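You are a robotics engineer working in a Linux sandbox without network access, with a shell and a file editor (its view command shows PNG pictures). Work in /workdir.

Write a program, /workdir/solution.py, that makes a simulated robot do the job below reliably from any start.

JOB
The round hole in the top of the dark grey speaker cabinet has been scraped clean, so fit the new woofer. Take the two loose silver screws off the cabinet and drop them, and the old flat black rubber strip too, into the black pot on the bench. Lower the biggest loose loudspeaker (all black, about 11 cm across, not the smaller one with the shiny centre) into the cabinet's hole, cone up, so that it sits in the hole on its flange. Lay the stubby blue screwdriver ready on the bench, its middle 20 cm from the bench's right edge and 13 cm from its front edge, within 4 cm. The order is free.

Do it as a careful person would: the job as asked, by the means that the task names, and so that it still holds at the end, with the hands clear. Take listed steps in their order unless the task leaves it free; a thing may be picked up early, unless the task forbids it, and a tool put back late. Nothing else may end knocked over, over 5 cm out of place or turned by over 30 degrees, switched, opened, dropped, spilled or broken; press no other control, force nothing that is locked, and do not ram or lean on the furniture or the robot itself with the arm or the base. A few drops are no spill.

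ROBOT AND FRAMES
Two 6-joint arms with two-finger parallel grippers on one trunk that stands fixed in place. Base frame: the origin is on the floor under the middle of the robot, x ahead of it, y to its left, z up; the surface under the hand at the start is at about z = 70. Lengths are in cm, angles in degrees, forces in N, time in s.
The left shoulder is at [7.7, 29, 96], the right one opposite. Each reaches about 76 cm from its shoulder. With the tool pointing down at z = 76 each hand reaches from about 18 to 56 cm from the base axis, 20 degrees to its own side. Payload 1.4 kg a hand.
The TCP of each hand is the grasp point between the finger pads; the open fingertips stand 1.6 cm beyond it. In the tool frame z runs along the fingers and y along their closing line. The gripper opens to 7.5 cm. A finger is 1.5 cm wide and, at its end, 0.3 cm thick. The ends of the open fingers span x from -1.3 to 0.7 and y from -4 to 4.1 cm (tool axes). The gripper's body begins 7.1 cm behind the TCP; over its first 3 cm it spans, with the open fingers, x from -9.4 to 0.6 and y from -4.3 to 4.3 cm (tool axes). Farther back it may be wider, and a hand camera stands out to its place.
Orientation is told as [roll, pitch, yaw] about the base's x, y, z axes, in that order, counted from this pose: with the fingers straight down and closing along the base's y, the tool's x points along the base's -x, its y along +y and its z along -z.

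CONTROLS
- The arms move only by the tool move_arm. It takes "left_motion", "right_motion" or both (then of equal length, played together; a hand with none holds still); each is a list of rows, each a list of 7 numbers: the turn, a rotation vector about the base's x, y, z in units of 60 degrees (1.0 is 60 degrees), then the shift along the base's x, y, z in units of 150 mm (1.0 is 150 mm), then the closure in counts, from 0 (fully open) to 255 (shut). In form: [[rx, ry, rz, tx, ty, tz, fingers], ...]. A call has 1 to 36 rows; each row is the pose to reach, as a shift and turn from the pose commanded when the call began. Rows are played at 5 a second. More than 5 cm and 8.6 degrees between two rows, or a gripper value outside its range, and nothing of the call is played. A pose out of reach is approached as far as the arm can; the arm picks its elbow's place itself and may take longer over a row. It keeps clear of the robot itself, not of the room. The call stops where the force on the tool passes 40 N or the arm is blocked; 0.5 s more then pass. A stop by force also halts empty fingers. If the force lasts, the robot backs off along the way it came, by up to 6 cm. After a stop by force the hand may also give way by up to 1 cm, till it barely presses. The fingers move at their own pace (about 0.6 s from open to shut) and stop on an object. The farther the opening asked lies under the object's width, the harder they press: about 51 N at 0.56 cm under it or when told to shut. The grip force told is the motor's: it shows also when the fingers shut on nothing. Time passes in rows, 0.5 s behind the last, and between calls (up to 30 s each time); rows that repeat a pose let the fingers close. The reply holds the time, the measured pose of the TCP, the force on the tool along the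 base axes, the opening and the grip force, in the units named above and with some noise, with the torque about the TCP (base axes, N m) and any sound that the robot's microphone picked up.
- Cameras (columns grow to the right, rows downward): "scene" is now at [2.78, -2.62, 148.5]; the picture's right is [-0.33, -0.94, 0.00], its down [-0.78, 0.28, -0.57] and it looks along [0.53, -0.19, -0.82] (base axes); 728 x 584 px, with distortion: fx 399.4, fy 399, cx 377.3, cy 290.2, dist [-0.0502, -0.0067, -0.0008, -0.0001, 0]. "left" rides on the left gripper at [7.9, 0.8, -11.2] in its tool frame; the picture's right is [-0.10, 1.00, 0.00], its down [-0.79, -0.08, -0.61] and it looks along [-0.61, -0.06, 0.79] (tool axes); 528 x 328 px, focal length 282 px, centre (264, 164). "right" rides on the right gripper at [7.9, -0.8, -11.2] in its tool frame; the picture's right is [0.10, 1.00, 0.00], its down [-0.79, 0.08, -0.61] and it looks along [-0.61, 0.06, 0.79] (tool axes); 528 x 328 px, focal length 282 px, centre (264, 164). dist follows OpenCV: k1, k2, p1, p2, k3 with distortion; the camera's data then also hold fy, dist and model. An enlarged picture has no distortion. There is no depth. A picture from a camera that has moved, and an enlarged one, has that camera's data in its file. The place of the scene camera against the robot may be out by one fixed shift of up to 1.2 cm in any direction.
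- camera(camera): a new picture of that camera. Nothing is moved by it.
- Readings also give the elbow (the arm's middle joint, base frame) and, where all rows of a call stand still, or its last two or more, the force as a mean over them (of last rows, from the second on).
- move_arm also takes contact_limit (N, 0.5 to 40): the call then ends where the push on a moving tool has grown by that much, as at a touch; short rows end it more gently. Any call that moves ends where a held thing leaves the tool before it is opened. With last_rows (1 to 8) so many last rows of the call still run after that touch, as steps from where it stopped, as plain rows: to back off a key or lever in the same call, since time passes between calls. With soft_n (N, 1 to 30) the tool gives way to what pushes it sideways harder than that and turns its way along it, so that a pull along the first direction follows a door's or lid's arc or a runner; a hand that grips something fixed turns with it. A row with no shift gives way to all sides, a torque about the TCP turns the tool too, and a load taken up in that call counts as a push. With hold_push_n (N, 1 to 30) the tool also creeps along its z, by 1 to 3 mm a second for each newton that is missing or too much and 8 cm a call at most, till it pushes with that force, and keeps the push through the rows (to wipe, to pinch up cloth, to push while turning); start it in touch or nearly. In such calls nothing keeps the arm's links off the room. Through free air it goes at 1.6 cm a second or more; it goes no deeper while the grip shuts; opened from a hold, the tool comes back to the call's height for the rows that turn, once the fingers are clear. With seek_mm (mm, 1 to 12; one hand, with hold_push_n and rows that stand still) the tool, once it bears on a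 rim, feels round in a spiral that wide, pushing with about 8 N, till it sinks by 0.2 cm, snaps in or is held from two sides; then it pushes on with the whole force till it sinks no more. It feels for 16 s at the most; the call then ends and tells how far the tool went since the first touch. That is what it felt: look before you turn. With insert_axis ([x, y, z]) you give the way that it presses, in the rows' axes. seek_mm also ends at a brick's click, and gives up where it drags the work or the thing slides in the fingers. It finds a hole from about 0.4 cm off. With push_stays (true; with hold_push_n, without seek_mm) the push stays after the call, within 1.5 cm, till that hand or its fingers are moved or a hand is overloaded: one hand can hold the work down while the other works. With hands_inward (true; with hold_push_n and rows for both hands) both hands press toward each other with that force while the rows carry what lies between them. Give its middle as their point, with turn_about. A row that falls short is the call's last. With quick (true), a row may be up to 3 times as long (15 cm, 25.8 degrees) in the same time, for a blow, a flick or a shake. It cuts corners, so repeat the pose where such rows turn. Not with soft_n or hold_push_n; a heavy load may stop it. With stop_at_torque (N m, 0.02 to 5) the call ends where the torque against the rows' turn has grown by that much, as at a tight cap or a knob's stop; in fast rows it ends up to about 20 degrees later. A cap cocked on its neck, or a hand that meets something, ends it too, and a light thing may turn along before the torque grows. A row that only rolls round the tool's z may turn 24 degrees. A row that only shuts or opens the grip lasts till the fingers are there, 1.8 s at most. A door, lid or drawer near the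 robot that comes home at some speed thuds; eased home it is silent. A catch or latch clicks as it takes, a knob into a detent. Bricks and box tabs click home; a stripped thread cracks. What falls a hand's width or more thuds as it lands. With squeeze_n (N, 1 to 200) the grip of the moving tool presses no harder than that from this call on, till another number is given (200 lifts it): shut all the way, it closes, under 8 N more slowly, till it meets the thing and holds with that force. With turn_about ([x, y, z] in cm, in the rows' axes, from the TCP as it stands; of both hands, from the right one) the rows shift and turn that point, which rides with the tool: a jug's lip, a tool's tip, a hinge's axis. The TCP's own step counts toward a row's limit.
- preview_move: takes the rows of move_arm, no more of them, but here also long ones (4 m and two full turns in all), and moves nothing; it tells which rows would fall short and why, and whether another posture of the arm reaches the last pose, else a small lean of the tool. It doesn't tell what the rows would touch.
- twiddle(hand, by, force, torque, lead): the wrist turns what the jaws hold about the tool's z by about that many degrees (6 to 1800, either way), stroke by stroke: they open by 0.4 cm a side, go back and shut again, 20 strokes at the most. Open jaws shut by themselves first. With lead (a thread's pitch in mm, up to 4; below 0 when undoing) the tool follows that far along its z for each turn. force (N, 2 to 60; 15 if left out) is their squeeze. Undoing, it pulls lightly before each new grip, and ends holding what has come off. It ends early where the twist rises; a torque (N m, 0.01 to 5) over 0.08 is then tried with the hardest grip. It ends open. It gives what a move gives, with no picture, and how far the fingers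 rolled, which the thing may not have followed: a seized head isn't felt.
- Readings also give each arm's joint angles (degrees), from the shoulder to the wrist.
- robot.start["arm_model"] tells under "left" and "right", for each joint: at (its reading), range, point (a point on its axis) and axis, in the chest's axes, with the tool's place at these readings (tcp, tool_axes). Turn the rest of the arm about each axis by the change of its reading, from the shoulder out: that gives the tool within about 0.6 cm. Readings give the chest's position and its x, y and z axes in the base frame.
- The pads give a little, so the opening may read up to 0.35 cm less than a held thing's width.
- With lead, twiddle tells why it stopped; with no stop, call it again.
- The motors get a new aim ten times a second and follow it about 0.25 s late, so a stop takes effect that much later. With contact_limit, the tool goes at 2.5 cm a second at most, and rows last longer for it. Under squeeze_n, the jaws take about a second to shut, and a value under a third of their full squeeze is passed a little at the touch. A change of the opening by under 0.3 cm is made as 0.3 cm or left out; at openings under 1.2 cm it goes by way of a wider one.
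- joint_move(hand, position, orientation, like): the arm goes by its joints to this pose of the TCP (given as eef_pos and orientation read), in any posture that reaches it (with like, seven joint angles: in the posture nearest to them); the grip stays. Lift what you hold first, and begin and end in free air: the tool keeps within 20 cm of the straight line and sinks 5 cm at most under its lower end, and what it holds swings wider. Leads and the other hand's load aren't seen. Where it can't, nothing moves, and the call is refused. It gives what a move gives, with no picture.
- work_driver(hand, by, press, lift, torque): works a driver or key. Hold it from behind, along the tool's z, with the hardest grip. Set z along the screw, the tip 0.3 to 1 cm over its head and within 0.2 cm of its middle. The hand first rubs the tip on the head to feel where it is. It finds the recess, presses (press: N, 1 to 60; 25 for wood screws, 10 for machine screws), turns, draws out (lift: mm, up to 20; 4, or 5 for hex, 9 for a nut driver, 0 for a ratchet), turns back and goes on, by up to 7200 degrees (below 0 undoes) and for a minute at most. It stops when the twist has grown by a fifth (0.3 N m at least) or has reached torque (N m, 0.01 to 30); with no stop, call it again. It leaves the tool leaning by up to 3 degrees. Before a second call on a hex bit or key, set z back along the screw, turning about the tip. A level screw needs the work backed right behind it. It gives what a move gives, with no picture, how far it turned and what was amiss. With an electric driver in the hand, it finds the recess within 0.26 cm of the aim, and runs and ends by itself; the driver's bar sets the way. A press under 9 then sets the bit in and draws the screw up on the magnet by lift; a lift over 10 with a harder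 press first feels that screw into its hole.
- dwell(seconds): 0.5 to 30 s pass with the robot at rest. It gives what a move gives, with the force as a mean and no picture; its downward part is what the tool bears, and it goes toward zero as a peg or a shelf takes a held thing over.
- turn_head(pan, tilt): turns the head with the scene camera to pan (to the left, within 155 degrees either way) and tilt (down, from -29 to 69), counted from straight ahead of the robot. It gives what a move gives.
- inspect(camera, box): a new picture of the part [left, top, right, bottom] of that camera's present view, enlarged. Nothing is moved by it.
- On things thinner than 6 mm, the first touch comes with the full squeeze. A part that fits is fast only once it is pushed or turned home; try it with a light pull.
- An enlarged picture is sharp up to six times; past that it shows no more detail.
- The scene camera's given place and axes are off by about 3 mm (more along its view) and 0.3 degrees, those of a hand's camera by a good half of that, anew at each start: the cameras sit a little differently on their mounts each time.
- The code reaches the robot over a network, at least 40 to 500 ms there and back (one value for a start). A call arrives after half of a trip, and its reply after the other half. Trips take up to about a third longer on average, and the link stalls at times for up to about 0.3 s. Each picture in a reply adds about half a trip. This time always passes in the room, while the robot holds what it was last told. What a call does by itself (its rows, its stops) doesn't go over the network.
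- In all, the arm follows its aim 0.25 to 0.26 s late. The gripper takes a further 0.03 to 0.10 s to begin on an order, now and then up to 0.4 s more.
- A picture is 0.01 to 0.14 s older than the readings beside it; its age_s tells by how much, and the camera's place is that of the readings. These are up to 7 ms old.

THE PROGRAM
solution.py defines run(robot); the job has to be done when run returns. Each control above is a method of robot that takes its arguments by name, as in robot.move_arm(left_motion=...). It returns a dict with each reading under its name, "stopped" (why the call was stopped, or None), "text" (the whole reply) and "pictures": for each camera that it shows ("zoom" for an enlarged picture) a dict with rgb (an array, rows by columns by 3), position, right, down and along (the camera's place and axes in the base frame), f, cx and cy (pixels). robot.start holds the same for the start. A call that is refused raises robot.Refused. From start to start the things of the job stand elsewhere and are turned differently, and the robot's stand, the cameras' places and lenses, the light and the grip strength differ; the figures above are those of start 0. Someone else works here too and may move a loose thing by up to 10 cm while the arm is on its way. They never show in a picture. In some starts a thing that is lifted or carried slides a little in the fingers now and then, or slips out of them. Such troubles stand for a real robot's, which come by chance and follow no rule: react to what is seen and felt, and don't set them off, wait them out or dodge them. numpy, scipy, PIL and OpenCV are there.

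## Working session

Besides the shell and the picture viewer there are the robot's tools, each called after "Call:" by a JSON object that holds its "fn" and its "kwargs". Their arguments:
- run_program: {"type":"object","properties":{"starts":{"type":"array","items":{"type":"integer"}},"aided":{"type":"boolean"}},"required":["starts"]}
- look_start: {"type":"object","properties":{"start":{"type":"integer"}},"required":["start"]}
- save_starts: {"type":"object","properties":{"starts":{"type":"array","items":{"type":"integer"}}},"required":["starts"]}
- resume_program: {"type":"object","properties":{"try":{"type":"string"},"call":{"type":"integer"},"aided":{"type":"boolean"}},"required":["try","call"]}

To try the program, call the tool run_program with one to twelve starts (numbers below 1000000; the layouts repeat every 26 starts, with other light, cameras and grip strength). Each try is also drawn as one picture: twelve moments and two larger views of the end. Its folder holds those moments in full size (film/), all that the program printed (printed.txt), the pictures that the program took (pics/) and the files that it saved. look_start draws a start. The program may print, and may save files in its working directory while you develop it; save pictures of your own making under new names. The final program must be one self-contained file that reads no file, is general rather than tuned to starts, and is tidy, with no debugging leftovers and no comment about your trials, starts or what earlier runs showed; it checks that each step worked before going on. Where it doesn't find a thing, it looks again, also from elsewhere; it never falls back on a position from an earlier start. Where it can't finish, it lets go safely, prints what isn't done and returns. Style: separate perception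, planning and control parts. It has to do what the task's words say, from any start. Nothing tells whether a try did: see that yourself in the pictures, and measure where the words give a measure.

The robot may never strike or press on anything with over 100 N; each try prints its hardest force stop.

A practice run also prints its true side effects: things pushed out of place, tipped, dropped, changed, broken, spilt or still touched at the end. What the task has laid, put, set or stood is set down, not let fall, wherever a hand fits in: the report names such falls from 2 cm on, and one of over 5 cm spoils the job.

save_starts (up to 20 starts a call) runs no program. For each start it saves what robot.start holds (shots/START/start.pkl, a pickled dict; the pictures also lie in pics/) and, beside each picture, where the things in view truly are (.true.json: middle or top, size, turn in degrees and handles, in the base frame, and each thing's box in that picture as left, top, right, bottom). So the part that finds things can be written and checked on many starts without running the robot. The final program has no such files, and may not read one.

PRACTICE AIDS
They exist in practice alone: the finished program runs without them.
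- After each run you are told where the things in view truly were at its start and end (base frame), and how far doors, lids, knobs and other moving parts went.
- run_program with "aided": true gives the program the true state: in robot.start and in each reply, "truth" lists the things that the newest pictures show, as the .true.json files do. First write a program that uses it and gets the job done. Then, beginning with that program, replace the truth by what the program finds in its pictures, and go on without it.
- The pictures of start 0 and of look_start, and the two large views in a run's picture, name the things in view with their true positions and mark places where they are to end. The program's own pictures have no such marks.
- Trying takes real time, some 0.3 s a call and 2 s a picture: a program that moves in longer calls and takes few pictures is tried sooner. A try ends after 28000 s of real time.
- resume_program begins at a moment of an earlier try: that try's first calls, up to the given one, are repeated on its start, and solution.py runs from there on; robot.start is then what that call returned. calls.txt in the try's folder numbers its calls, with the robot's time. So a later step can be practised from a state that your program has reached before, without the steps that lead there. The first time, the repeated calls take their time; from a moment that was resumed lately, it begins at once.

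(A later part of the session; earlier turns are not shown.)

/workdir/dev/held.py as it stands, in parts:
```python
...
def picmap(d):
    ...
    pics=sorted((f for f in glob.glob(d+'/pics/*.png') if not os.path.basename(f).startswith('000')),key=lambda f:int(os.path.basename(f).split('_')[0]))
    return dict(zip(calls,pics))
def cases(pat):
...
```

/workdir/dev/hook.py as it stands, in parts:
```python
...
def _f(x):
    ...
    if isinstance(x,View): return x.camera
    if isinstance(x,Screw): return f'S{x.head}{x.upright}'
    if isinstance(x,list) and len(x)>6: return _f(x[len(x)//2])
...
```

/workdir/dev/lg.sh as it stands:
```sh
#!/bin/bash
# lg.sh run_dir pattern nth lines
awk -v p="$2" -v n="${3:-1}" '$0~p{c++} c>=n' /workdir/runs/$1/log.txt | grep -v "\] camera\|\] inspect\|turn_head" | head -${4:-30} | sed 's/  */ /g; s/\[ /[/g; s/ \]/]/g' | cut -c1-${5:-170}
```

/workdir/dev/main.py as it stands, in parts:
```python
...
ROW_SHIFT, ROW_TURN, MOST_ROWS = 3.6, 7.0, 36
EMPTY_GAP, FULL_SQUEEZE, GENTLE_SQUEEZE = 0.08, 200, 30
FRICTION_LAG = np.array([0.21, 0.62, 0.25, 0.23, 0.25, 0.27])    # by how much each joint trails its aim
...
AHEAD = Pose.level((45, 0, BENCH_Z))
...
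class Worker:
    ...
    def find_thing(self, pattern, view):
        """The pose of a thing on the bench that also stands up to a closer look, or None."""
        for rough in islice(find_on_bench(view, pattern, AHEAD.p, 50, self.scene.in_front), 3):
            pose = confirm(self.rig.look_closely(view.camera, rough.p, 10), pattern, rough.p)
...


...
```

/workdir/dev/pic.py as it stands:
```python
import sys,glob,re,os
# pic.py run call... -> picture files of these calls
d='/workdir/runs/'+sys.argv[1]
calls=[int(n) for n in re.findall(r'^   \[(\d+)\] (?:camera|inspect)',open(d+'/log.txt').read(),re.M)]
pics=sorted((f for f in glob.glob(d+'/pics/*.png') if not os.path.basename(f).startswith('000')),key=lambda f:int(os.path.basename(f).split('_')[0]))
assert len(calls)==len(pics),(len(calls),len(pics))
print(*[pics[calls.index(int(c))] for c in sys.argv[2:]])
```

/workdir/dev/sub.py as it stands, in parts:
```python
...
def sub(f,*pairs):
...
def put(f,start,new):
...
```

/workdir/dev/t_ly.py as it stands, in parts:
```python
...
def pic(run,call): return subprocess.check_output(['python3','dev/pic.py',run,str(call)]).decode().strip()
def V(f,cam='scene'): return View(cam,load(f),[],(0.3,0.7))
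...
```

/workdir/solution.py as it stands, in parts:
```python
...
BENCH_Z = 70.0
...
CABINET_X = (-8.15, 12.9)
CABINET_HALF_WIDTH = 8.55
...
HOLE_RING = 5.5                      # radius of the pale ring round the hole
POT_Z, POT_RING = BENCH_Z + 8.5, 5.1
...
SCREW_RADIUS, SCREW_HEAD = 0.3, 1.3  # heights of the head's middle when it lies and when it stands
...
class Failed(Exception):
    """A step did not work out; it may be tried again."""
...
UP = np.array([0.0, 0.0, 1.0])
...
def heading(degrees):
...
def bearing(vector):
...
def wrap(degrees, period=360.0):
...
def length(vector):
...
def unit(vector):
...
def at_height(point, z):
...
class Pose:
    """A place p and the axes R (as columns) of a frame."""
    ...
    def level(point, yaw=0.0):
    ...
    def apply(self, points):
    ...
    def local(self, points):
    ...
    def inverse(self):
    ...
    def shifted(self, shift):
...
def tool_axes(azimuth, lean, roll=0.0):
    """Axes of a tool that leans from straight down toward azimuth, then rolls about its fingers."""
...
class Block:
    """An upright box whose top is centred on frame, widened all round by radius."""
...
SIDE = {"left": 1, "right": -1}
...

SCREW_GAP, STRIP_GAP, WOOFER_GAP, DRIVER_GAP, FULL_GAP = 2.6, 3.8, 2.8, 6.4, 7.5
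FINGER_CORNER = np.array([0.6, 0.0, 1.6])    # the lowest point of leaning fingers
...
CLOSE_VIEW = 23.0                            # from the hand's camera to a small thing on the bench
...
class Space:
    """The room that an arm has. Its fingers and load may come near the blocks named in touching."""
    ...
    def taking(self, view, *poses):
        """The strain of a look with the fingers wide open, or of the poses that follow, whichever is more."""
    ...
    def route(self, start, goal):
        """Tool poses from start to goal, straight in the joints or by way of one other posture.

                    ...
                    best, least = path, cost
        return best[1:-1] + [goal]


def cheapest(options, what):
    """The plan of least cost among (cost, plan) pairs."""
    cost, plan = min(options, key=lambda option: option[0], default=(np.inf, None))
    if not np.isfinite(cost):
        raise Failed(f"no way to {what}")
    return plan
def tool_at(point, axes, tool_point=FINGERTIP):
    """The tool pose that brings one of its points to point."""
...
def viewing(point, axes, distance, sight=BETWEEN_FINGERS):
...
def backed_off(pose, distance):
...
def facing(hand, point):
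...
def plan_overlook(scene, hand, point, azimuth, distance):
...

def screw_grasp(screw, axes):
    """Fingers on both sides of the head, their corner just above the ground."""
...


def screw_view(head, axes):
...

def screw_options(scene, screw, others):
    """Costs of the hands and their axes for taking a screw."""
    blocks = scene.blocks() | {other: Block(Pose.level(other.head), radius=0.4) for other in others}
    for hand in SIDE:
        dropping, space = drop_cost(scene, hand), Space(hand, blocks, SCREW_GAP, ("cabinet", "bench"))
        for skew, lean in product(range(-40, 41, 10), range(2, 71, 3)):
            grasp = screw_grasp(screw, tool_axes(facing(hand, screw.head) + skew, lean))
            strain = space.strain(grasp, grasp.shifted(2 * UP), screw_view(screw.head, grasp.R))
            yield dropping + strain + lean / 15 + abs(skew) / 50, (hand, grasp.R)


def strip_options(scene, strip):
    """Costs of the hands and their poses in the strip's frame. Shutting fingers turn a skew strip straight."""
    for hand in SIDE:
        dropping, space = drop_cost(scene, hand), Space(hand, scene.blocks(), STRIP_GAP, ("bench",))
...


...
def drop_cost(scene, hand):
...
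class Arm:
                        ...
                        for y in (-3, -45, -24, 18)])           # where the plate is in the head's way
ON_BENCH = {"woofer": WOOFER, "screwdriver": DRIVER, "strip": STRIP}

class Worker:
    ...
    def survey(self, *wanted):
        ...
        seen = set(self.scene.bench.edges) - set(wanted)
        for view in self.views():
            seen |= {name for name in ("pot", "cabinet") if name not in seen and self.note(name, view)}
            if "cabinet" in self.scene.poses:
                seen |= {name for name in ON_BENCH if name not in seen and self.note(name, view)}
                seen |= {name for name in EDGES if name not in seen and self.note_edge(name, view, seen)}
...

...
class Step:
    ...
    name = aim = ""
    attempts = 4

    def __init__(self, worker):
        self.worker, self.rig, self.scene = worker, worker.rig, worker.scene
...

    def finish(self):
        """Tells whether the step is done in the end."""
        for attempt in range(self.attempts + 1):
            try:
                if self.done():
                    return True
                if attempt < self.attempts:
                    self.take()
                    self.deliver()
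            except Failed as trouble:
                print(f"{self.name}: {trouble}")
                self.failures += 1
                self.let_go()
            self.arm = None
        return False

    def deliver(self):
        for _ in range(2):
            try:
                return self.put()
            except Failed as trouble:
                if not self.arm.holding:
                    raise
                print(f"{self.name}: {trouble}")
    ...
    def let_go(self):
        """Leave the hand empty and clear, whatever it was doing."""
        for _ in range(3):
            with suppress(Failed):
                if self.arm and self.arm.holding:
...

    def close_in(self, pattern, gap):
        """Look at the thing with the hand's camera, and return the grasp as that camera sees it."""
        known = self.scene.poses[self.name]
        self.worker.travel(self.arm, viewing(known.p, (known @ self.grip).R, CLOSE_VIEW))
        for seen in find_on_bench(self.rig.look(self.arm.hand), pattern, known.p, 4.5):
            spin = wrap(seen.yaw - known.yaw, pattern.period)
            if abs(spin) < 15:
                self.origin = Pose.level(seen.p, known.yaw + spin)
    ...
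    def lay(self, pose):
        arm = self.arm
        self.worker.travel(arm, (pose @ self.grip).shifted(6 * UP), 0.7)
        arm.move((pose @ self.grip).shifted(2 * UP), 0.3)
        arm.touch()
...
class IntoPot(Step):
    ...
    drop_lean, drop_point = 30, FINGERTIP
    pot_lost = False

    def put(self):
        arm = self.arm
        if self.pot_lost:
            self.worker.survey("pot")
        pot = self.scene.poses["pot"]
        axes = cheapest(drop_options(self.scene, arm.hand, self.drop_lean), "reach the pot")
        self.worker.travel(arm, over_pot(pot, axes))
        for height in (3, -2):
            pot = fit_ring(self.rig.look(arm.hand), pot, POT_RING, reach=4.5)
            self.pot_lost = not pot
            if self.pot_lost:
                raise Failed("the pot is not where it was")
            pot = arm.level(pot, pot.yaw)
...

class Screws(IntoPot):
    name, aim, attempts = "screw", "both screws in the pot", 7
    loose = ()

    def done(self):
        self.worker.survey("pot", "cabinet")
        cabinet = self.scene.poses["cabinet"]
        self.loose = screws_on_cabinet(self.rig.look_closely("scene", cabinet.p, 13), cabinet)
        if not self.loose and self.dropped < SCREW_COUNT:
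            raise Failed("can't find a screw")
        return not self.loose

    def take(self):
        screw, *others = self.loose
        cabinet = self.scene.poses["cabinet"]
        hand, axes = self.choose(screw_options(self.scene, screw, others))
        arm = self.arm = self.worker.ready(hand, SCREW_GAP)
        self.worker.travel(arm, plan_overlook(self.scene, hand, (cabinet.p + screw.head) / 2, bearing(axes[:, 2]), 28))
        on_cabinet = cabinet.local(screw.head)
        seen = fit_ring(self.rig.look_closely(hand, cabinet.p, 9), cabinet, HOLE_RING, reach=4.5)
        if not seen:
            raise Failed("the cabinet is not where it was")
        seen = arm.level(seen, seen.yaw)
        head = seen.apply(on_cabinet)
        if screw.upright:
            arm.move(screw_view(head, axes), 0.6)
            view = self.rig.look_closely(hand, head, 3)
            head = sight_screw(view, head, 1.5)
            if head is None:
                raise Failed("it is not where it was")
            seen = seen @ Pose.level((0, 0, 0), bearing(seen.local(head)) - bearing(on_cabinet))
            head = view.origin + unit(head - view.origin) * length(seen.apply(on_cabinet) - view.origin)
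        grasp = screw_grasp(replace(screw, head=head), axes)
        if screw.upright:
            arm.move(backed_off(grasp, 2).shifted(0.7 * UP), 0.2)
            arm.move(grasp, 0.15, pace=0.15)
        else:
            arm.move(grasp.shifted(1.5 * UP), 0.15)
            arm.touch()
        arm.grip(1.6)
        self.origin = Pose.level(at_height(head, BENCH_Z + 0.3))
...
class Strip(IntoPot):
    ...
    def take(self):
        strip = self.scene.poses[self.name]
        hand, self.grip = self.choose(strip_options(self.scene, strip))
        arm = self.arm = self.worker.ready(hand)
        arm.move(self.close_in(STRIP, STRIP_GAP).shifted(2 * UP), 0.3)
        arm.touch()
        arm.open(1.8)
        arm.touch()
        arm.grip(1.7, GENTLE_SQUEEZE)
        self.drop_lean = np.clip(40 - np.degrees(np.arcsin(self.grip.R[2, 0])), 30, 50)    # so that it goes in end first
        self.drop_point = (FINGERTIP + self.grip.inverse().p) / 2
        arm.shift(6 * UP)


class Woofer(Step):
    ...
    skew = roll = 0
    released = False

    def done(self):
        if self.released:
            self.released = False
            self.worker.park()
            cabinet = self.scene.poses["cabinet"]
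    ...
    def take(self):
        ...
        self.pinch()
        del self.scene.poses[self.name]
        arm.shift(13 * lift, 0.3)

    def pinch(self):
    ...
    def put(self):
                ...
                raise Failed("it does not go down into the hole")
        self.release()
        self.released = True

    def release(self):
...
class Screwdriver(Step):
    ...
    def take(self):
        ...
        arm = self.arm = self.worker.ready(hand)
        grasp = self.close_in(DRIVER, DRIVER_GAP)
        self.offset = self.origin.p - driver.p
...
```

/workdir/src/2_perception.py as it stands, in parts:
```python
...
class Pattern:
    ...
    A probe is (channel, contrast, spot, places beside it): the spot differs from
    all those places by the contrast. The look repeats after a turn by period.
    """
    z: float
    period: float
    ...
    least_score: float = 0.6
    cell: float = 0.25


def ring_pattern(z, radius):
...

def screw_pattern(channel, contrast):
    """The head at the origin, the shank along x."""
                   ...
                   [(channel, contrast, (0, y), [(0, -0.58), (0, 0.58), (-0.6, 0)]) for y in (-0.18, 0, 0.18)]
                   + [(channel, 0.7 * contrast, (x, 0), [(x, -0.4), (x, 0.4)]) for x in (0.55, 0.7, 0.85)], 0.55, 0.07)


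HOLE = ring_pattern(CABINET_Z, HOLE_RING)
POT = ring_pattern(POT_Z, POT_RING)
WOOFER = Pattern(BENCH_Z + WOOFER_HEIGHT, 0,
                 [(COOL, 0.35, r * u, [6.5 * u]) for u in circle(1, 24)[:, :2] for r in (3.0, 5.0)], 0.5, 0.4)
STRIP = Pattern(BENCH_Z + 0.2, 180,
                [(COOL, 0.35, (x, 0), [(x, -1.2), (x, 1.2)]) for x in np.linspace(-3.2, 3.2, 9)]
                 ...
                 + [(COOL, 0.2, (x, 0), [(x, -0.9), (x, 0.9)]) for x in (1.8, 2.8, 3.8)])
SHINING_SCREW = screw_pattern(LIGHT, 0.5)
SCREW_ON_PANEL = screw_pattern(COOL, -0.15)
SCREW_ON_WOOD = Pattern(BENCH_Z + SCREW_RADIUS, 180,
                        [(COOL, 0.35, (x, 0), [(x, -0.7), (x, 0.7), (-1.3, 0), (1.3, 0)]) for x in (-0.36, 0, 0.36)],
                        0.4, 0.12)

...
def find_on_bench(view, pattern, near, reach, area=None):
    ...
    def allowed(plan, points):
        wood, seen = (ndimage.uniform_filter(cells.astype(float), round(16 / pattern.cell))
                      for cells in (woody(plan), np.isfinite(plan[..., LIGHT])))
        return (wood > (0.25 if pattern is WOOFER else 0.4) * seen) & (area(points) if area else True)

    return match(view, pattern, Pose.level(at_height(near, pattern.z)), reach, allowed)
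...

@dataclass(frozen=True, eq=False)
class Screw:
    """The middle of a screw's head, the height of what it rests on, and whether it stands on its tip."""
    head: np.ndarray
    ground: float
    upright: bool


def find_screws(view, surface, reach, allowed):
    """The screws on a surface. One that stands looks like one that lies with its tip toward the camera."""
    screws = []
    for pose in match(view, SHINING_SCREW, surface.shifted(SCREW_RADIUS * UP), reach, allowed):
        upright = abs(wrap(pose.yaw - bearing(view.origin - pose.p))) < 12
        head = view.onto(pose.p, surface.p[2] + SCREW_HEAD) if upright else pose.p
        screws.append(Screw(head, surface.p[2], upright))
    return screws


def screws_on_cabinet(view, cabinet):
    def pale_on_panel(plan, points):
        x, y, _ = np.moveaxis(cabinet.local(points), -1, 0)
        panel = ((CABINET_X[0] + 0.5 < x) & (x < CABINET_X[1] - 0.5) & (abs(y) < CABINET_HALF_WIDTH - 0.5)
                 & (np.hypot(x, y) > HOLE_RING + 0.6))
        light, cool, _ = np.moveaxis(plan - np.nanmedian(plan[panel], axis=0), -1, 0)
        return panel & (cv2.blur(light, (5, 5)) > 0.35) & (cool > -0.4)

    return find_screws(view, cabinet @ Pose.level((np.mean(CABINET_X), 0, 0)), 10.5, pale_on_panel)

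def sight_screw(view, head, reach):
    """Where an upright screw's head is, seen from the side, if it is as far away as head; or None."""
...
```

```bash
cd /workdir && cp -r src /tmp/src_c5 && python3 - <<'Q'
import sys; sys.path.insert(0,'dev')
from sub import *
sub('2',
('''    all those places by the contrast. The look repeats after a turn by period.
''','''    all those places by the contrast. The look repeats after a turn by period.
    bare is the width of a square about the thing, and its least share of wood.
'''),
('''    cell: float = 0.25
''','''    cell: float = 0.25
    bare: tuple = (16, 0.4)
'''),
('for r in (3.0, 5.0)], 0.5, 0.4)','for r in (3.0, 5.0)],\n                 0.5, 0.4, bare=(16, 0.25))'),
('0.4, 0.12)','0.4, 0.12, bare=(4, 0.6))'),
('def screw_pattern(channel, contrast):','def screw_pattern(channel, contrast, least_score):'),
('for x in (0.55, 0.7, 0.85)], 0.55, 0.07)','for x in (0.55, 0.7, 0.85)],\n                   least_score, 0.07)'),
('screw_pattern(LIGHT, 0.5)','screw_pattern(LIGHT, 0.5, 0.55)'),('screw_pattern(COOL, -0.15)','screw_pattern(COOL, -0.15, 0.85)'),
('''        wood, seen = (ndimage.uniform_filter(cells.astype(float), round(16 / pattern.cell))
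                      for cells in (woody(plan), np.isfinite(plan[..., LIGHT])))
        return (wood > (0.25 if pattern is WOOFER else 0.4) * seen) & (area(points) if area else True)
''','''        width, share = pattern.bare
        wood, seen = (ndimage.uniform_filter(cells.astype(float), round(width / pattern.cell))
                      for cells in (woody(plan), np.isfinite(plan[..., LIGHT])))
        return (wood > share * seen) & (area(points) if area else True)
'''))
s=open('src/2_perception.py').read()
i=s.index('@dataclass(frozen=True, eq=False)\nclass Screw'); j=s.index('def sight_screw')
s=s[:i]+'''@dataclass(frozen=True, eq=False)
class Screw:
    """A screw on the cabinet. One that stands on its tip looks like one that lies with its tip toward the camera."""
    lying: Pose         # its middle if it lies, with x along it
    head: np.ndarray    # its head if it stands
    upright: bool


def screws_on_cabinet(view, cabinet, pattern):
    """The screws on the cabinet's top panel that show as the pattern; best first."""
    def allowed(plan, points):
        x, y, _ = np.moveaxis(cabinet.local(points), -1, 0)
        panel = ((CABINET_X[0] + 0.5 < x) & (x < CABINET_X[1] - 0.5) & (abs(y) < CABINET_HALF_WIDTH - 0.5)
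                 & (np.hypot(x, y) > HOLE_RING + 0.6))
        light, cool, _ = np.moveaxis(plan - np.nanmedian(plan[panel], axis=0), -1, 0)
        if pattern is SHINING_SCREW:
            return panel & (cv2.blur(light, (5, 5)) > 0.35) & (cool > -0.4)
        off_feet = cv2.blur(np.float32(light < -0.3), (29, 29)) < 0.3
        return panel & off_feet & (np.hypot(abs(x) - PILOT_HOLES, abs(y) - PILOT_HOLES) > 0.6) & (cool > -0.3)

    return [Screw(pose @ Pose.level((0.35, 0, 0)), view.onto(pose.p, cabinet.p[2] + SCREW_HEAD),
                  upright=abs(wrap(pose.yaw - bearing(view.origin - pose.p))) < 12)
            for pose in match(view, pattern, cabinet @ Pose.level((np.mean(CABINET_X), 0, SCREW_RADIUS)), 10.5, allowed)]


'''+s[j:]
open('src/2_perception.py','w').write(s)
sub('1',("POT_Z, POT_RING","PILOT_HOLES = 4.3                    # the four of them are so far from the hole's middle along x and y\nPOT_Z, POT_RING"))

put('3','def screw_grasp','''
def screw_grasp(head, axes):
    """Fingers on both sides of an upright screw's head, their corner just above the ground."""
    return tool_at(head + 0.45 * at_height(axes[:, 2], 0) - 1.05 * UP, axes, FINGER_CORNER)
''')
put('3','def screw_options','''
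def screw_options(scene, screw, others):
    """Costs of the hands and their axes for taking a screw; one that lies is best taken across its shank."""
    blocks = scene.blocks() | {other: Block(Pose.level(other.head), radius=0.4) for other in others}
    head = screw.head if screw.upright else at_height(screw.lying.p, screw.head[2])
    for hand in SIDE:
        dropping, space = drop_cost(scene, hand), Space(hand, blocks, SCREW_GAP, ("cabinet",))
        for skew, lean in product(range(-40, 41, 10), range(2, 71, 3)):
            azimuth = facing(hand, head) + skew
            grasp = screw_grasp(head, tool_axes(azimuth, lean))
            strain = space.strain(grasp, grasp.shifted(2 * UP), screw_view(head, grasp.R))
            askew = 0 if screw.upright else abs(wrap(azimuth - screw.lying.yaw, 180))
            yield dropping + strain + lean / 15 + abs(skew) / 50 + askew / 20, (hand, grasp.R)
''')
put('3','def strip_options','''
def pinching_options(scene, thing, places):
    """Costs of the hands and their poses in the frame of a thin thing on the bench, at one of the places along it.

    Shutting fingers turn a skew thing straight.
    """
    for hand in SIDE:
        dropping, space = drop_cost(scene, hand), Space(hand, scene.blocks(), PINCH_GAP, ("bench",))
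        for end, skew, lean, along in product((0, 180), (-30, 0, 30), range(-30, 31, 10), places):
            grip = tool_at(np.array([along, 0, 0]), tool_axes(end + skew, lean))
            grasp = thing @ grip
            strain = space.taking(viewing(thing.p, grasp.R, CLOSE_VIEW), grasp)
            yield dropping + strain + abs(lean + 10) / 20 + abs(along) + abs(skew) / 12, (hand, grip)
''')
sub('3',('SCREW_GAP, STRIP_GAP,','SCREW_GAP, PINCH_GAP,'),
('''        return best[1:-1] + [goal]
''','''        return best[1:-1] + [goal]

    def low_route(self, start, goal):
        """A route at the goal's height if that is free, so that a load that slips does not fall far."""
        path = replace(self, load=()).route(start, goal)
        low = [Pose(at_height(pose.p, goal.p[2]), pose.R) for pose in path]
        return low if np.isfinite(self.strain(*low)) else path
'''))
sub('5',('"strip": STRIP}','"strip": STRIP, "screw": SCREW_ON_WOOD}'),
('''        for view in self.views():
            seen |=''','''        things = [name for name in ON_BENCH if name != "screw" or name in wanted]
        for view in self.views():
            seen |='''),('for name in ON_BENCH if name not in seen','for name in things if name not in seen'))

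put('6','    def finish','''
    def finish(self):
        """Tells whether the step is done in the end."""
        try:
            for _ in range(self.attempts):
                if self.done():
                    return True
                self.attempt()
            return self.done()
        except Failed as trouble:
            print(f"{self.name}: {trouble}")
            return False

    def attempt(self):
        self.arm = None
        try:
            self.take()
            self.deliver()
        except Failed as trouble:
            print(f"{self.name}: {trouble}")
            self.failures += 1
            self.let_go()
''')
sub('6',('''    def close_in(self, pattern, gap):''','''    def close_in(self, gap):'''),
('''        known = self.scene.poses[self.name]
''','''        known, pattern = self.scene.poses[self.name], ON_BENCH[self.name]
'''),('if abs(spin) < 15:','if abs(spin) < 25:'),('self.close_in(DRIVER, DRIVER_GAP)','self.close_in(DRIVER_GAP)'),
('''        self.worker.travel(arm, (pose @ self.grip).shifted(6 * UP), 0.7)
''','''        space = replace(self.space(), load=((self.grip.inverse().apply(self.outline), 2.0),))
        arm.follow(space.low_route(arm.pose, (pose @ self.grip).shifted(3.5 * UP)), 0.6)
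'''),
('''    attempts = 4
''','''    attempts = 4
    outline = np.linspace((-4, 0, 0), (4, 0, 0), 5)     # holds whatever is laid on the bench, in its frame
'''),
('''        del self.scene.poses[self.name]
        arm.shift(7 * UP)
''','''        del self.scene.poses[self.name]
        arm.shift(4 * UP)
'''),
('''    pot_lost = False

''','''    pot_lost = False

    def pinch_up(self, places):
        """Take a thin thing off the bench, at one of the places along it, with the fingertips on the wood."""
        hand, self.grip = self.choose(pinching_options(self.scene, self.scene.poses[self.name], places))
        arm = self.arm = self.worker.ready(hand)
        arm.move(self.close_in(PINCH_GAP).shifted(2 * UP), 0.3)
        arm.touch()
        arm.open(1.8)
        arm.touch()
        arm.grip(1.7, GENTLE_SQUEEZE)
        arm.shift(6 * UP)

'''),
('''        strip = self.scene.poses[self.name]
        hand, self.grip = self.choose(strip_options(self.scene, strip))
        arm = self.arm = self.worker.ready(hand)
        arm.move(self.close_in(STRIP, STRIP_GAP).shifted(2 * UP), 0.3)
        arm.touch()
        arm.open(1.8)
        arm.touch()
        arm.grip(1.7, GENTLE_SQUEEZE)
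''','''        self.pinch_up((-2, 0, 2))
'''),
(''' + self.grip.inverse().p) / 2
        arm.shift(6 * UP)
''',''' + self.grip.inverse().p) / 2
'''),
('''    for _ in range(2):
        steps = [''','''    for _ in range(3):
        steps = ['''),
('''    released = False

    def done(self):
        if self.released:
            self.released = False
''','''    lifted = False

    def done(self):
        if self.lifted:
'''),('''        self.release()
        self.released = True
''','''        self.release()
'''),
('''        del self.scene.poses[self.name]
        arm.shift(13''','''        del self.scene.poses[self.name]
        self.lifted = True
        arm.shift(13'''))
put('6','class Screws','''
class Screws(IntoPot):
    name, aim, attempts = "screw", "both screws in the pot", 7
    loose = ()

    def done(self):
        self.worker.survey("pot", *{"cabinet"} - set(self.scene.poses))
        cabinet = self.scene.poses["cabinet"]
        view = self.rig.look_closely("scene", cabinet.p, 13)
        self.loose = [screw for screw in screws_on_cabinet(view, cabinet, SHINING_SCREW) if screw.upright]
        if self.dropped >= SCREW_COUNT:
            return not self.loose
        self.loose = self.loose or screws_on_cabinet(view, cabinet, SCREW_ON_PANEL)
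        if not self.loose:
            self.worker.survey(self.name)
        return False

    def take(self):
        if self.loose:
            self.take_from_cabinet(*self.loose)
        else:
            self.pinch_up((0,))

    def take_from_cabinet(self, screw, *others):
        cabinet = self.scene.poses["cabinet"]
        hand, axes = self.choose(screw_options(self.scene, screw, others))
        arm = self.arm = self.worker.ready(hand, SCREW_GAP)
        self.worker.travel(arm, plan_overlook(self.scene, hand, (cabinet.p + screw.head) / 2, bearing(axes[:, 2]), 28))
        seen = fit_ring(self.rig.look_closely(hand, cabinet.p, 9), cabinet, HOLE_RING, reach=4.5)
        if not seen:
            raise Failed("the cabinet is not where it was")
        seen = arm.level(seen, seen.yaw)
        head = self.sight(seen, cabinet.local(screw.head), axes) if screw.upright else None
        if head is None:
            arm.move(screw_grasp(seen.apply(cabinet.local(screw.lying.p)) + 2 * UP, axes), 0.15)
            arm.touch()
            arm.open(1.8)
            arm.touch()
        else:
            arm.move(backed_off(screw_grasp(head, axes), 2).shifted(0.7 * UP), 0.2)
            arm.move(screw_grasp(head, axes), 0.15, pace=0.15)
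        arm.grip(1.6)
        self.origin, self.grip = Pose.level(at_height(screw.head, BENCH_Z)), tool_at(UP, axes, FINGER_CORNER)
        lifted = arm.pose.shifted(5 * UP)
        arm.follow([lifted, lifted.shifted(-10 * heading(self.scene.bench.yaw))], 0.6)     # away from the hole

    def sight(self, cabinet, place, axes):
        """Where the head of a screw is that should stand at a place in the cabinet's frame, or None."""
        self.arm.move(screw_view(cabinet.apply(place), axes), 0.6)
        view = self.rig.look_closely(self.arm.hand, cabinet.apply(place), 3)
        head = sight_screw(view, cabinet.apply(place), 1.5)
        if head is None:
            return None
        cabinet = cabinet @ Pose.level((0, 0, 0), bearing(cabinet.local(head)) - bearing(place))
        return view.origin + unit(head - view.origin) * length(cabinet.apply(place) - view.origin)
''')
sub('dev/hook.py',("f'S{x.head}{x.upright}'","f'S{x.head if x.upright else _f(x.lying)}'"))
Q
bash dev/build.sh dev/hook.py && python3 -c "import ast;ast.parse(open('solution.py').read())" && ONLY="Screws," bash dev/build.sh dev/hook.py; tail -2 runs/027_start78/calls.txt
```

```text
70 147.6 s move_arm
71 147.8 s inspect
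```

Call:
{"fn": "resume_program", "kwargs": {"try": "027_start78", "call": 71, "aided": true}}

```text
start 78: the program ran to its end; ended at 516 s after 327 calls; force stops 0; side effects: none; picture: runs/028_start78/film.png
truly, at the start (base frame, cm): black rubber strip middle [35.0, 5.2, 70.1], turned -161.0 degrees; new four-inch woofer middle [30.4, -7.2, 72.4], turned 78.0 degrees; round woofer hole top [63.8, -8.7, 82.3], turned -54.0 degrees; stubby screwdriver middle [41.0, -18.2, 71.6], turned -98.0 degrees; repair bench top top [56.5, 34.8, 70.0], turned -90.0 degrees; low black pot middle [50.0, 16.3, 74.3], turned 85.0 degrees; pink repair ticket middle [54.0, -3.8, 70.1], its own corners [[55.1, -0.2, 70.0], [50.3, -3.8, 70.0], [52.9, -7.4, 70.0], [57.7, -3.9, 70.0]], 100% lying open; terminal tag middle [61.4, 21.8, 75.1], turned -40.0 degrees; subwoofer cabinet middle [65.7, -7.3, 80.8], turned -54.0 degrees; amplifier board middle [60.6, 29.7, 76.6], turned -90.0 degrees; right bench drawer middle [37.5, 18.0, 59.7], slid to 0.0 (shut 0.0, open 28.0); three-inch woofer middle [64.9, 24.4, 76.7], turned -78.0 degrees; short cream wire middle [65.9, 20.1, 75.1], turned -90.0 degrees; radio volume knob middle [59.1, 41.0, 80.6], turned to 0.0 degrees (shut 0.0, open 270.0)
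truly, at the end (base frame, cm): black rubber strip middle [32.2, 11.5, 70.1], turned -143.0 degrees; old screw middle [52.2, 16.7, 70.6], turned -38.0 degrees; new four-inch woofer middle [30.4, -7.2, 72.4], turned 78.0 degrees; round woofer hole top [63.8, -8.7, 82.3], turned -54.0 degrees; stubby screwdriver middle [41.0, -18.2, 71.6], turned -98.0 degrees; repair bench top top [56.5, 34.8, 70.0], turned -90.0 degrees
truly, parts that move: right bench drawer slides from 0 (shut) to 280 (open) mm: 0 at the start, 0 to 0 on the way, 0 at the end; radio volume knob turns from 0 (shut) to 270 (open) degrees: 0 at the start, 0 to 0 on the way, 0 at the end; radio tuning knob turns from 0 (shut) to 270 (open) degrees: 0 at the start, 0 to 0 on the way, 0 at the end; radio tone knob turns from 0 (shut) to 270 (open) degrees: 0 at the start, 0 to 0 on the way, 0 at the end; radio mode slider slides from 0 (shut) to 12 (open) mm: 0 at the start, 0 to 0 on the way, 0 at the end; iron socket switch turns from -12 (shut) to 12 (open) degrees: -12 at the start, -12 to -12 on the way, -12 at the end
screw: it is not where it was
screw: no way to reach it
screw: no way to reach it
screw: no way to reach it
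screw: no way to reach it
screw: no way to reach it
screw: no way to reach it
screw: it is not where it was
screw: no way to reach it
screw: no way to reach it
screw: no way to reach it
screw: no way to reach it
screw: no way to reach it
screw: the fingers shut to 0.0 cm
screw: it is not where it was
screw: no way to reach it
screw: it is not where it was
screw: no way to reach it
screw: no way to reach it
screw: no way to reach it
Not done: both screws in the pot
```

```bash
cd /workdir && bash dev/lg.sh 028_start78 "screws_on" 1 70 160
```

```text
 screws_on_cabinet (scene <[63.98 -8.68 86.68] y36 t0.0> SHINING_SCREW) -> (S<[68.5 -0.47 86.98] y-124 t0.0>)
 screws_on_cabinet (scene <[63.98 -8.68 86.68] y36 t0.0> SCREW_ON_PANEL) -> (S<[68.25 -0.57 86.98] y-118 t0.0>)
## Worker.Screws.take
 plan reach it (15.65 (left az-6/62))
 [8] l 2r [0. 0. 0.] -> [15.03 51.72 103.88] az69/22 F [0.8, 1.8, 1.9] gap 2.57 
 plan look closely (4.16 <[54.08 -3.22 97.27] y174 t135.0>)
 plan_overlook (. left [65.67 -4.47 87.33] -6.15 28) -> <[54.08 -3.22 97.27] y174 t135.0>
 [9] l 36r [39. -55.38 -7.23] -> [53.9 -3.78 97.05] az-6/45 F [5.4, -4.6, 3.7] gap 2.57 
 fit_ring (left <[63.98 -8.68 86.68] y36 t0.0> 5.50) -> <[63.16 -9.18 87.44] y36 t2.2>
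 [12] l 19r [12.97 3.09 -7.49] -> [66.7 -0.82 89.93] az-7/62 F [-10.6, 5.6, 1.2] gap 2.57 
 [13] l 3r [0.04 0.18 -0.09] -> [66.83 -0.86 89.93] az-7/62 F [-1.5, 0.6, 1.4] gap 2.57 
 [14] l 3r [-0.02 0.14 0.09] -> [66.73 -0.66 89.78] az-6/62 F [-12.4, 6.5, 0.1] gap 2.57 
 [15] l 14r [0. 0. 0.] -> [67.55 -1.06 88.64] az-7/65 F [0.1, -1.6, 3.9] gap 2.57 hold_push_n insert_axis
 [16] l 2r [0. 0. 0.] -> [67.72 -1.08 88.61] az-7/66 F [1.9, -1.3, 2.9] gap 1.77 
 [17] l 14r [0. 0. 0.] -> [68.42 -1.44 88.51] az-7/69 F [-1.0, 0.2, 5.4] gap 1.77 hold_push_n insert_axis
 [18] l 4r [0. 0. 0.] -> [68.45 -1.16 88.41] az-6/69 F [-6.4, 4.3, 4.8] gap 0.12 squeeze_n
 [19] l 13r [-10.19 -0.42 6.02] -> [56.64 -0.64 88.03] az-6/61 F [4.8, -4.2, -0.7] gap 0.12 
## Worker.IntoPot.put
 plan reach the pot (1.85 az-17/30)
 [20] l 12r [-10.38 18.1 -1.48] -> [46.47 17.04 87.31] az-17/30 F [3.9, -2.1, -0.4] gap 0.12 
 TRUE old screw [45.6, 16.7, 86.5] -18.0 89
 fit_ring (left <[50.35 16.2 78.5] y-0 t0.0> 5.10) -> <[50.07 16.05 78.79] y0 t2.3>
 [22] l 8r [2.93 -0.45 -4.3] -> [48.86 16.86 83.47] az-17/30 F [-4.2, 0.2, 0.5] gap 0.12 
 TRUE old screw [48.0, 16.5, 82.7] -14.0 90
 fit_ring (left <[50.05 16.39 78.75] y0 t0.0> 5.10) -> <[50.07 16.46 78.7] y0 t0.5>
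 [24] l 8r [0.07 -0.09 -5.63] -> [49.49 16.63 78.28] az-18/30 F [-0.9, -0.7, 1.6] gap 0.12 
 [25] l 2r [0. 0. 0.] -> [49.48 16.62 78.25] az-18/30 F [-0.6, -0.4, 2.5] gap 1.64 
 [26] l 12r [0.26 -0.08 10.16] -> [49.23 16.7 86.89] az-18/30 F [0.0, -0.4, -2.4] gap 1.64 
## Worker.Screws.done
 [27] l 29r [-34.41 35.19 16.92] -> [15.28 52.1 104.75] az68/23 F [1.4, 0.9, 1.4] gap 1.64 
 TRUE old screw [52.2, 16.7, 70.6] -38.0 80
 fit_ring (scene <[50.4 16.25 78.5] y0 t0.0> 5.10) -> <[50.35 16.2 78.5] y-0 t0.6>
 find_ring (scene POT 5.10 <[45. 0. 70.] y0 t0.0> 60) -> <[50.35 16.2 78.5] y-0 t0.6>
 fit_ring (scene <[63.87 -8.56 86.9] y0 t0.0> 5.50) -> <[63.87 -8.58 86.9] y0 t0.7>
 find_ring (scene HOLE 5.50 <[45. 0. 70.] y0 t0.0> 60) -> <[63.87 -8.58 86.9] y0 t0.7>
 fit_ring (scene <[63.87 -8.58 86.9] y0 t0.7> 5.50) -> <[63.94 -8.67 86.72] y0 t0.6>
 find_on_bench WOOFER -> 4 (<[30.79 -7.13 74.8] y0 t0.0> <[51.23 16.45 74.8] y0 t0.0> <[47.27 14.63 74.8] y0 t0.0>) [0.93 0.64 0.54]
 find_on_bench WOOFER -> 1 (<[30.69 -7.24 74.8] y0 t0.0>) [0.92]
 fit_woofer (scene <[30.69 -7.24 74.8] y0 t0.0> 0.30) -> <[30.81 -7.12 74.68] y33 t0.1>
 confirm (scene WOOFER [30.79 -7.13 74.8]) -> <[30.81 -7.12 74.68] y33 t0.1>
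 find_on_bench DRIVER -> 1 (<[40.97 -17.9 71.95] y-102 t0.0>) [0.99]
 find_on_bench DRIVER -> 1 (<[40.98 -17.96 71.95] y-102 t0.0>) [0.99]
 confirm (scene DRIVER [40.97 -17.9 71.95]) -> <[40.98 -17.96 71.95] y-102 t0.0>
 find_on_bench STRIP -> 2 (<[35.29 5.13 70.2] y21 t0.0> <[43.87 -14.78 70.2] y166 t0.0>) [0.98 0.64]
 find_on_bench STRIP -> 1 (<[35.21 5.05 70.2] y20 t0.0>) [0.99]
 confirm (scene STRIP [35.29 5.13 70.2]) -> <[35.21 5.05 70.2] y20 t0.0>
 find_edge (scene [18.92 6.28 86.72] [1. 0. 0.] 26) -> None
 screws_on_cabinet (scene <[63.94 -8.67 86.72] y36 t0.0> SHINING_SCREW) -> ()
 screws_on_cabinet (scene <[63.94 -8.67 86.72] y36 t0.0> SCREW_ON_PANEL) -> ()
 fit_ring (scene <[50.41 16.25 78.5] y0 t0.0> 5.10) -> <[50.35 16.21 78.5] y-0 t0.6>
 find_ring (scene POT 5.10 <[45. 0. 70.] y0 t0.0> 60) -> <[50.35 16.21 78.5] y-0 t0.6>
 fit_ring (scene <[63.86 -8.57 86.9] y0 t0.0> 5.50) -> <[63.87 -8.58 86.9] y0 t0.7>
 find_ring (scene HOLE 5.50 <[45. 0. 70.] y0 t0.0> 60) -> <[63.87 -8.58 86.9] y0 t0.7>
 fit_ring (scene <[63.87 -8.58 86.9] y0 t0.7> 5.50) -> <[63.97 -8.67 86.69] y0 t0.6>
 find_on_bench WOOFER -> 2 (<[30.8 -7.18 74.8] y0 t0.0> <[51.85 16.59 74.8] y0 t0.0>) [0.94 0.65]
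 find_on_bench WOOFER -> 1 (<[30.71 -7.22 74.8] y0 t0.0>) [0.92]
 fit_woofer (scene <[30.71 -7.22 74.8] y0 t0.0> 0.30) -> <[30.82 -7.12 74.65] y33 t0.1>
 confirm (scene WOOFER [30.8 -7.18 74.8]) -> <[30.82 -7.12 74.65] y33 t0.1>
 find_on_bench DRIVER -> 1 (<[40.99 -17.91 71.95] y-101 t0.0>) [0.98]
 find_on_bench DRIVER -> 1 (<[40.97 -17.96 71.95] y-102 t0.0>) [0.99]
 confirm (scene DRIVER [40.99 -17.91 71.95]) -> <[40.97 -17.96 71.95] y-102 t0.0>
 find_on_bench STRIP -> 3 (<[35.31 5.15 70.2] y21 t0.0> <[41.71 -14.32 70.2] y169 t0.0> <[41.98 -18.46 70.2] y166 t0.0>) [0.98 0.7 0.62]
 find_on_bench STRIP -> 1 (<[35.2 5.05 70.2] y20 t0.0>) [0.99]
 confirm (scene STRIP [35.31 5.15 70.2]) -> <[35.2 5.05 70.2] y20 t0.0>
 find_on_bench SCREW_ON_WOOD -> 24 (<[49.16 24.28 70.3] y86 t0.0> <[41.33 -20.74 70.3] y105 t0.0> <[32.69 4.2 70.3] y45 t0.0>) [0.85 0.84 0.82]
 find_on_bench SCREW_ON_WOOD -> 1 (<[49.11 24.13 70.3] y133 t0.0>) [0.9]
 confirm (scene SCREW_ON_WOOD [49.16 24.28 70.3]) -> <[49.11 24.13 70.3] y133 t0.0>
 find_edge (scene [18.96 6.27 86.69] [1. 0. 0.] 26) -> None
## Worker.Screws.take
 plan reach it (9.41 (left <[0.24 -0.14 1.58] y150 t170.0>))
```

```bash
cd /workdir && grep -n "confirm (.* SCREW_ON_WOOD" -B2 runs/028_start78/log.txt | grep "inspect\|confirm" | sed 's/  */ /g' | cut -c1-120 | head -4; cat > dev/t_bs.py <<'Q'
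from t_ly import *
from held import picmap
import re
P=picmap('/workdir/runs/028_start78')
L=open('/workdir/runs/028_start78/log.txt').read()
wide=[int(n) for n in re.findall(r'\[(\d+)\] camera scene',L)]
v=V(P[wide[2]]); print(P[wide[2]])
plan,pts=v.plan(Pose.level((42,5,70.3)),28,.12)
cv2.imwrite('/tmp/m.png',np.hstack([np.nan_to_num(sample(v.rgb,v.project(pts)))[...,::-1],np.dstack([np.nan_to_num(200+250*plan[...,1])]*3),np.dstack([woody(plan)*255]*3)]).clip(0,255).astype(np.uint8))
Q
python3 dev/t_bs.py
```

```text
110- [39] inspect scene
112: confirm (scene SCREW_ON_WOOD [49.16 24.28 70.3 ]) -> <[49.11 24.13 70.3 ] y133 t0.0>
200- [63] inspect scene
202: confirm (scene SCREW_ON_WOOD [32.29 3.97 70.3 ]) -> None
/workdir/runs/028_start78/pics/131_zoom.png
```

View /tmp/m.png

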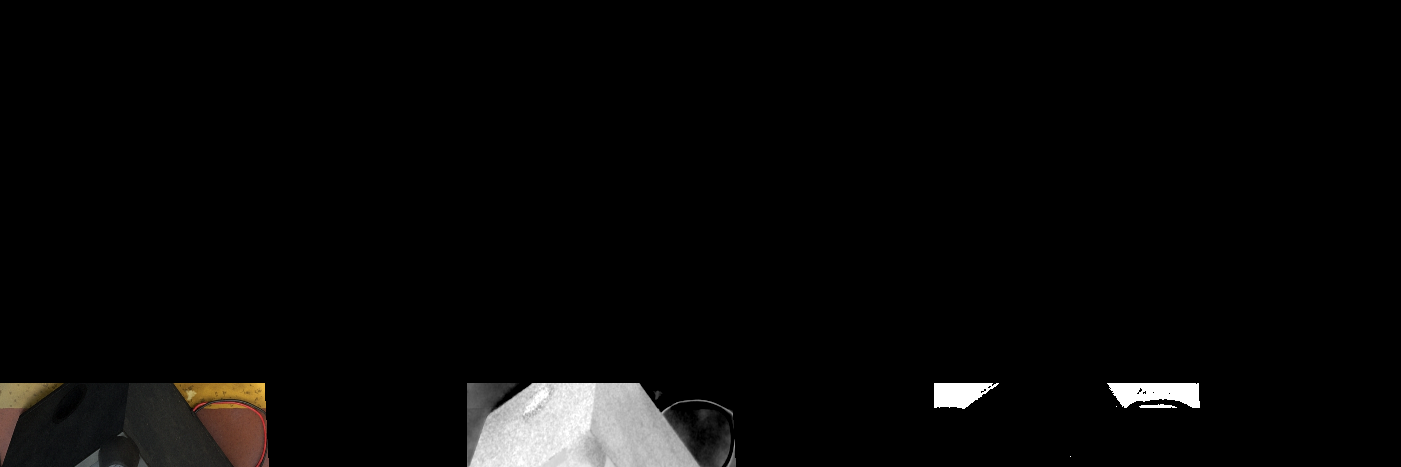

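```bash
cd /workdir && ls runs/028_start78/pics/*.png | head -8; ls runs/028_start78/pics/*.png | wc -l; grep -c "\] camera\|\] inspect" runs/028_start78/log.txt; sed -i 's/return dict(zip(calls,pics))/return dict(zip(calls,pics[-len(calls):]))/' dev/held.py; sed -i 's/^assert len(calls)==len(pics).*/pics=pics[-len(calls):]/' dev/pic.py; python3 dev/t_bs.py
```

```text
runs/028_start78/pics/094_zoom.png
runs/028_start78/pics/096_scene.png
runs/028_start78/pics/097_zoom.png
runs/028_start78/pics/098_zoom.png
runs/028_start78/pics/099_zoom.png
runs/028_start78/pics/100_zoom.png
runs/028_start78/pics/101_zoom.png
runs/028_start78/pics/105_left.png
276
275
/workdir/runs/028_start78/pics/132_scene.png
```

View /tmp/m.png

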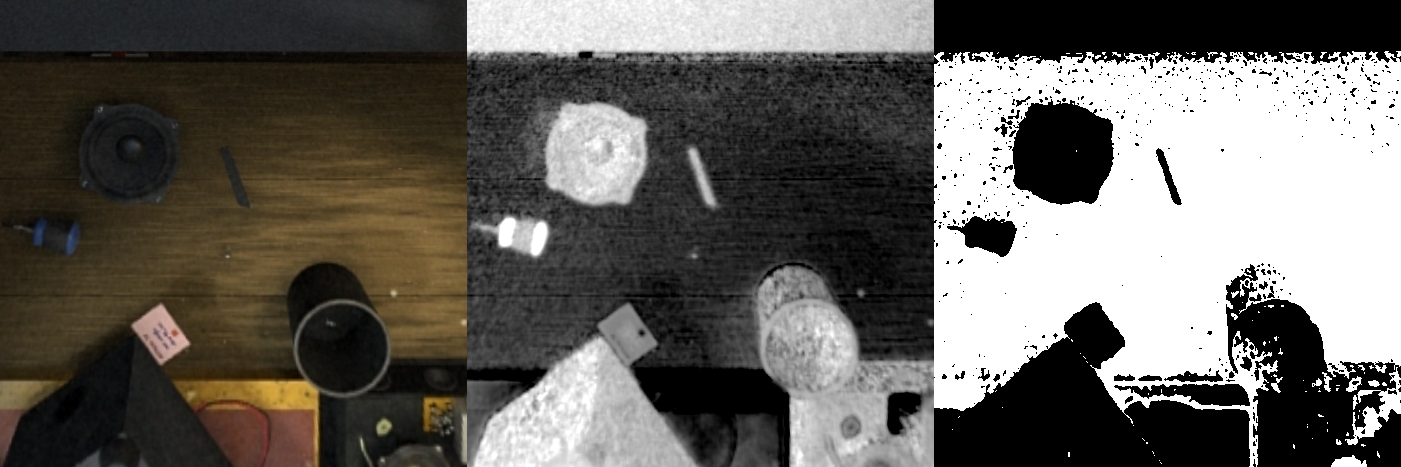

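```bash
cd /workdir && cat > dev/t_bs.py <<'Q'
from t_ly2 import *
P=picmap('/workdir/runs/028_start78')
L=open('/workdir/runs/028_start78/log.txt').read()
wide=[int(n) for n in re.findall(r'\[(\d+)\] camera scene',L)]
main.match=match2
def mk(c,R):
    ring=list(circle(R,10)[:,:2])
    return Pattern(70.3,360,[(COOL,c,(x,0),[(x,-w),(x,w),*ring]) for x,w in ((-0.45,0.6),(0,0.4),(0.45,0.4))],0.2,0.1,bare=(4,0.6))
def top(v,pat,near,reach,n=4):
    area=lambda p:(p[...,0]<54)
    return ' '.join(f'{s:.2f}@{q.p[0]:.0f},{q.p[1]:.0f}' for s,q in islice(find_on_bench(v,pat,np.array(near),reach,area),n))
for c,R in ((0.25,1.2),):
    pat=mk(c,R); print(c,R)
    for k in (0,2,5,9): print(' wide',top(V(P[wide[k]]),pat,AHEAD.p,30,7))
    print(' stain',top(V(P[39]),pat,(49,24,70),4,2))
    for run,a,b,p in (('027_start78',68,71,(44.3,3.8,70)),('027_start79',68,71,(38,3.6,70)),('027_start81',62,65,(48.6,13.1,70)),('027_start83',65,68,(47.9,8.1,70))):
        print(' ',p,top(V(pic(run,a)),pat,p,12,3),'|',top(V(pic(run,b)),pat,p,4,2))
Q
time python3 dev/t_bs.py
```

```text
0.25 1.2
 wide 0.83@22,-27 0.83@49,24 0.72@45,4 0.70@41,-21 0.62@24,-28 0.61@33,4 0.52@47,15
 wide 0.88@22,-27 0.81@49,24 0.78@45,4 0.67@41,-21 0.62@33,4 0.54@35,5 0.49@35,-24
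 wide 0.80@45,4 0.79@22,-27 0.79@49,24 0.71@41,-21 0.52@48,14 0.52@34,5 0.51@32,4
 wide 0.79@49,24 0.76@45,4 0.73@22,-27 0.73@41,-21 0.67@33,4 0.59@47,15 0.53@36,5
 stain 0.85@49,24 0.41@48,26
  (44.3, 3.8, 70) 0.99@45,4 0.32@53,2 0.32@49,3 | 0.99@44,3 0.30@41,0
  (38, 3.6, 70) 0.99@38,4 0.38@45,13 0.31@44,4 | 0.99@38,5 0.30@35,0
  (48.6, 13.1, 70) 0.99@50,13 0.32@54,7 0.31@44,9 | 0.99@49,13 0.33@49,9
  (47.9, 8.1, 70) 0.99@48,8 0.30@36,3 0.30@36,4 | 0.99@48,8 0.30@44,5
real	0m9.753s
user	0m8.599s
sys	0m1.342s
```

```bash
cd /workdir && python3 - <<'Q'
import sys; sys.path.insert(0,'dev')
from sub import *
sub('2',('''                        [(COOL, 0.35, (x, 0), [(x, -0.7), (x, 0.7), (-1.3, 0), (1.3, 0)]) for x in (-0.36, 0, 0.36)],
                        0.4, 0.12, bare''','''                        [(COOL, 0.35, (x, 0), [(x, -0.5), (x, 0.5), *circle(1.2, 10)[:, :2]]) for x in (-0.5, 0, 0.5)],
                        0.4, 0.1, bare'''))
sub('5',('self.scene.in_front), 3)','self.scene.in_front), 4)'))
sub('dev/t_bs.py',('pat=mk(c,R)','pat=SCREW_ON_WOOD'))
sub('4',('= 0.08, 200','= 0.06, 200'))
Q
ONLY="Screws," bash dev/build.sh dev/hook.py; python3 dev/t_bs.py; grep -h -o "gap 0.0[0-9]*" runs/02*/log.txt | sort | uniq -c
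```

```text
0.25 1.2
 wide 0.66@49,24 0.58@41,-21 0.55@45,4 0.53@22,-27 0.47@33,4 0.42@24,-28 0.41@47,15
 wide 0.74@22,-27 0.67@49,24 0.57@45,4 0.51@41,-21 0.47@33,4
 wide 0.64@49,24 0.64@22,-27 0.59@45,4 0.52@41,-21 0.43@34,5
 wide 0.62@49,24 0.58@41,-21 0.57@45,4 0.54@33,4 0.53@22,-27 0.45@47,15
 stain 0.66@49,24
  (44.3, 3.8, 70) 0.95@45,4 | 0.95@44,3
  (38, 3.6, 70) 0.95@38,4 | 0.95@38,5
  (48.6, 13.1, 70) 0.94@50,13 | 0.95@49,13
  (47.9, 8.1, 70) 0.95@48,8 | 0.97@48,8
    555 gap 0.0
```

Call:
{"fn": "resume_program", "kwargs": {"try": "027_start79", "call": 71, "aided": true}}

```text
start 79: the program ran to its end; ended at 370 s after 126 calls; force stops 0; side effects: none; picture: runs/029_start79/film.png
truly, at the start (base frame, cm): black rubber strip middle [33.1, 24.3, 70.1], turned -108.0 degrees; new four-inch woofer middle [22.8, -3.0, 72.4], turned 20.0 degrees; stubby screwdriver middle [35.6, -20.9, 71.6], turned -45.0 degrees; repair bench top top [51.5, 34.8, 70.0], turned -90.0 degrees; low black pot middle [42.9, 26.1, 74.3], turned -29.0 degrees; pink repair ticket middle [49.0, -3.8, 70.1], its own corners [[50.1, -0.2, 70.0], [45.3, -3.7, 70.0], [47.9, -7.4, 70.0], [52.7, -3.9, 70.0]], 100% lying open; subwoofer cabinet middle [60.7, -7.3, 80.8], turned -54.0 degrees; amplifier board middle [55.6, 29.7, 76.6], turned -90.0 degrees
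truly, at the end (base frame, cm): black rubber strip middle [33.1, 24.3, 70.1], turned -108.0 degrees; old screw middle [59.2, 0.8, 87.1], turned 118.0 degrees; old screw middle [45.3, 32.0, 70.6], turned -19.0 degrees; new four-inch woofer middle [22.8, -3.0, 72.4], turned 20.0 degrees; round woofer hole top [58.9, -8.3, 82.3], turned -55.0 degrees; stubby screwdriver middle [32.5, 17.4, 71.2], turned 172.0 degrees; repair bench top top [51.5, 34.8, 70.0], turned -90.0 degrees
truly, parts that move: radio tuning knob turns from 0 (shut) to 270 (open) degrees: 0 at the start, 0 to 0 on the way, 0 at the end; radio volume knob turns from 0 (shut) to 270 (open) degrees: 0 at the start, 0 to 0 on the way, 0 at the end; radio tone knob turns from 0 (shut) to 270 (open) degrees: 0 at the start, 0 to 0 on the way, 0 at the end; work lamp switch turns from -12 (shut) to 12 (open) degrees: 12 at the start, 12 to 12 on the way, 12 at the end
screw: the fingers shut to 0.0 cm
screw: the fingers shut to 0.0 cm
```

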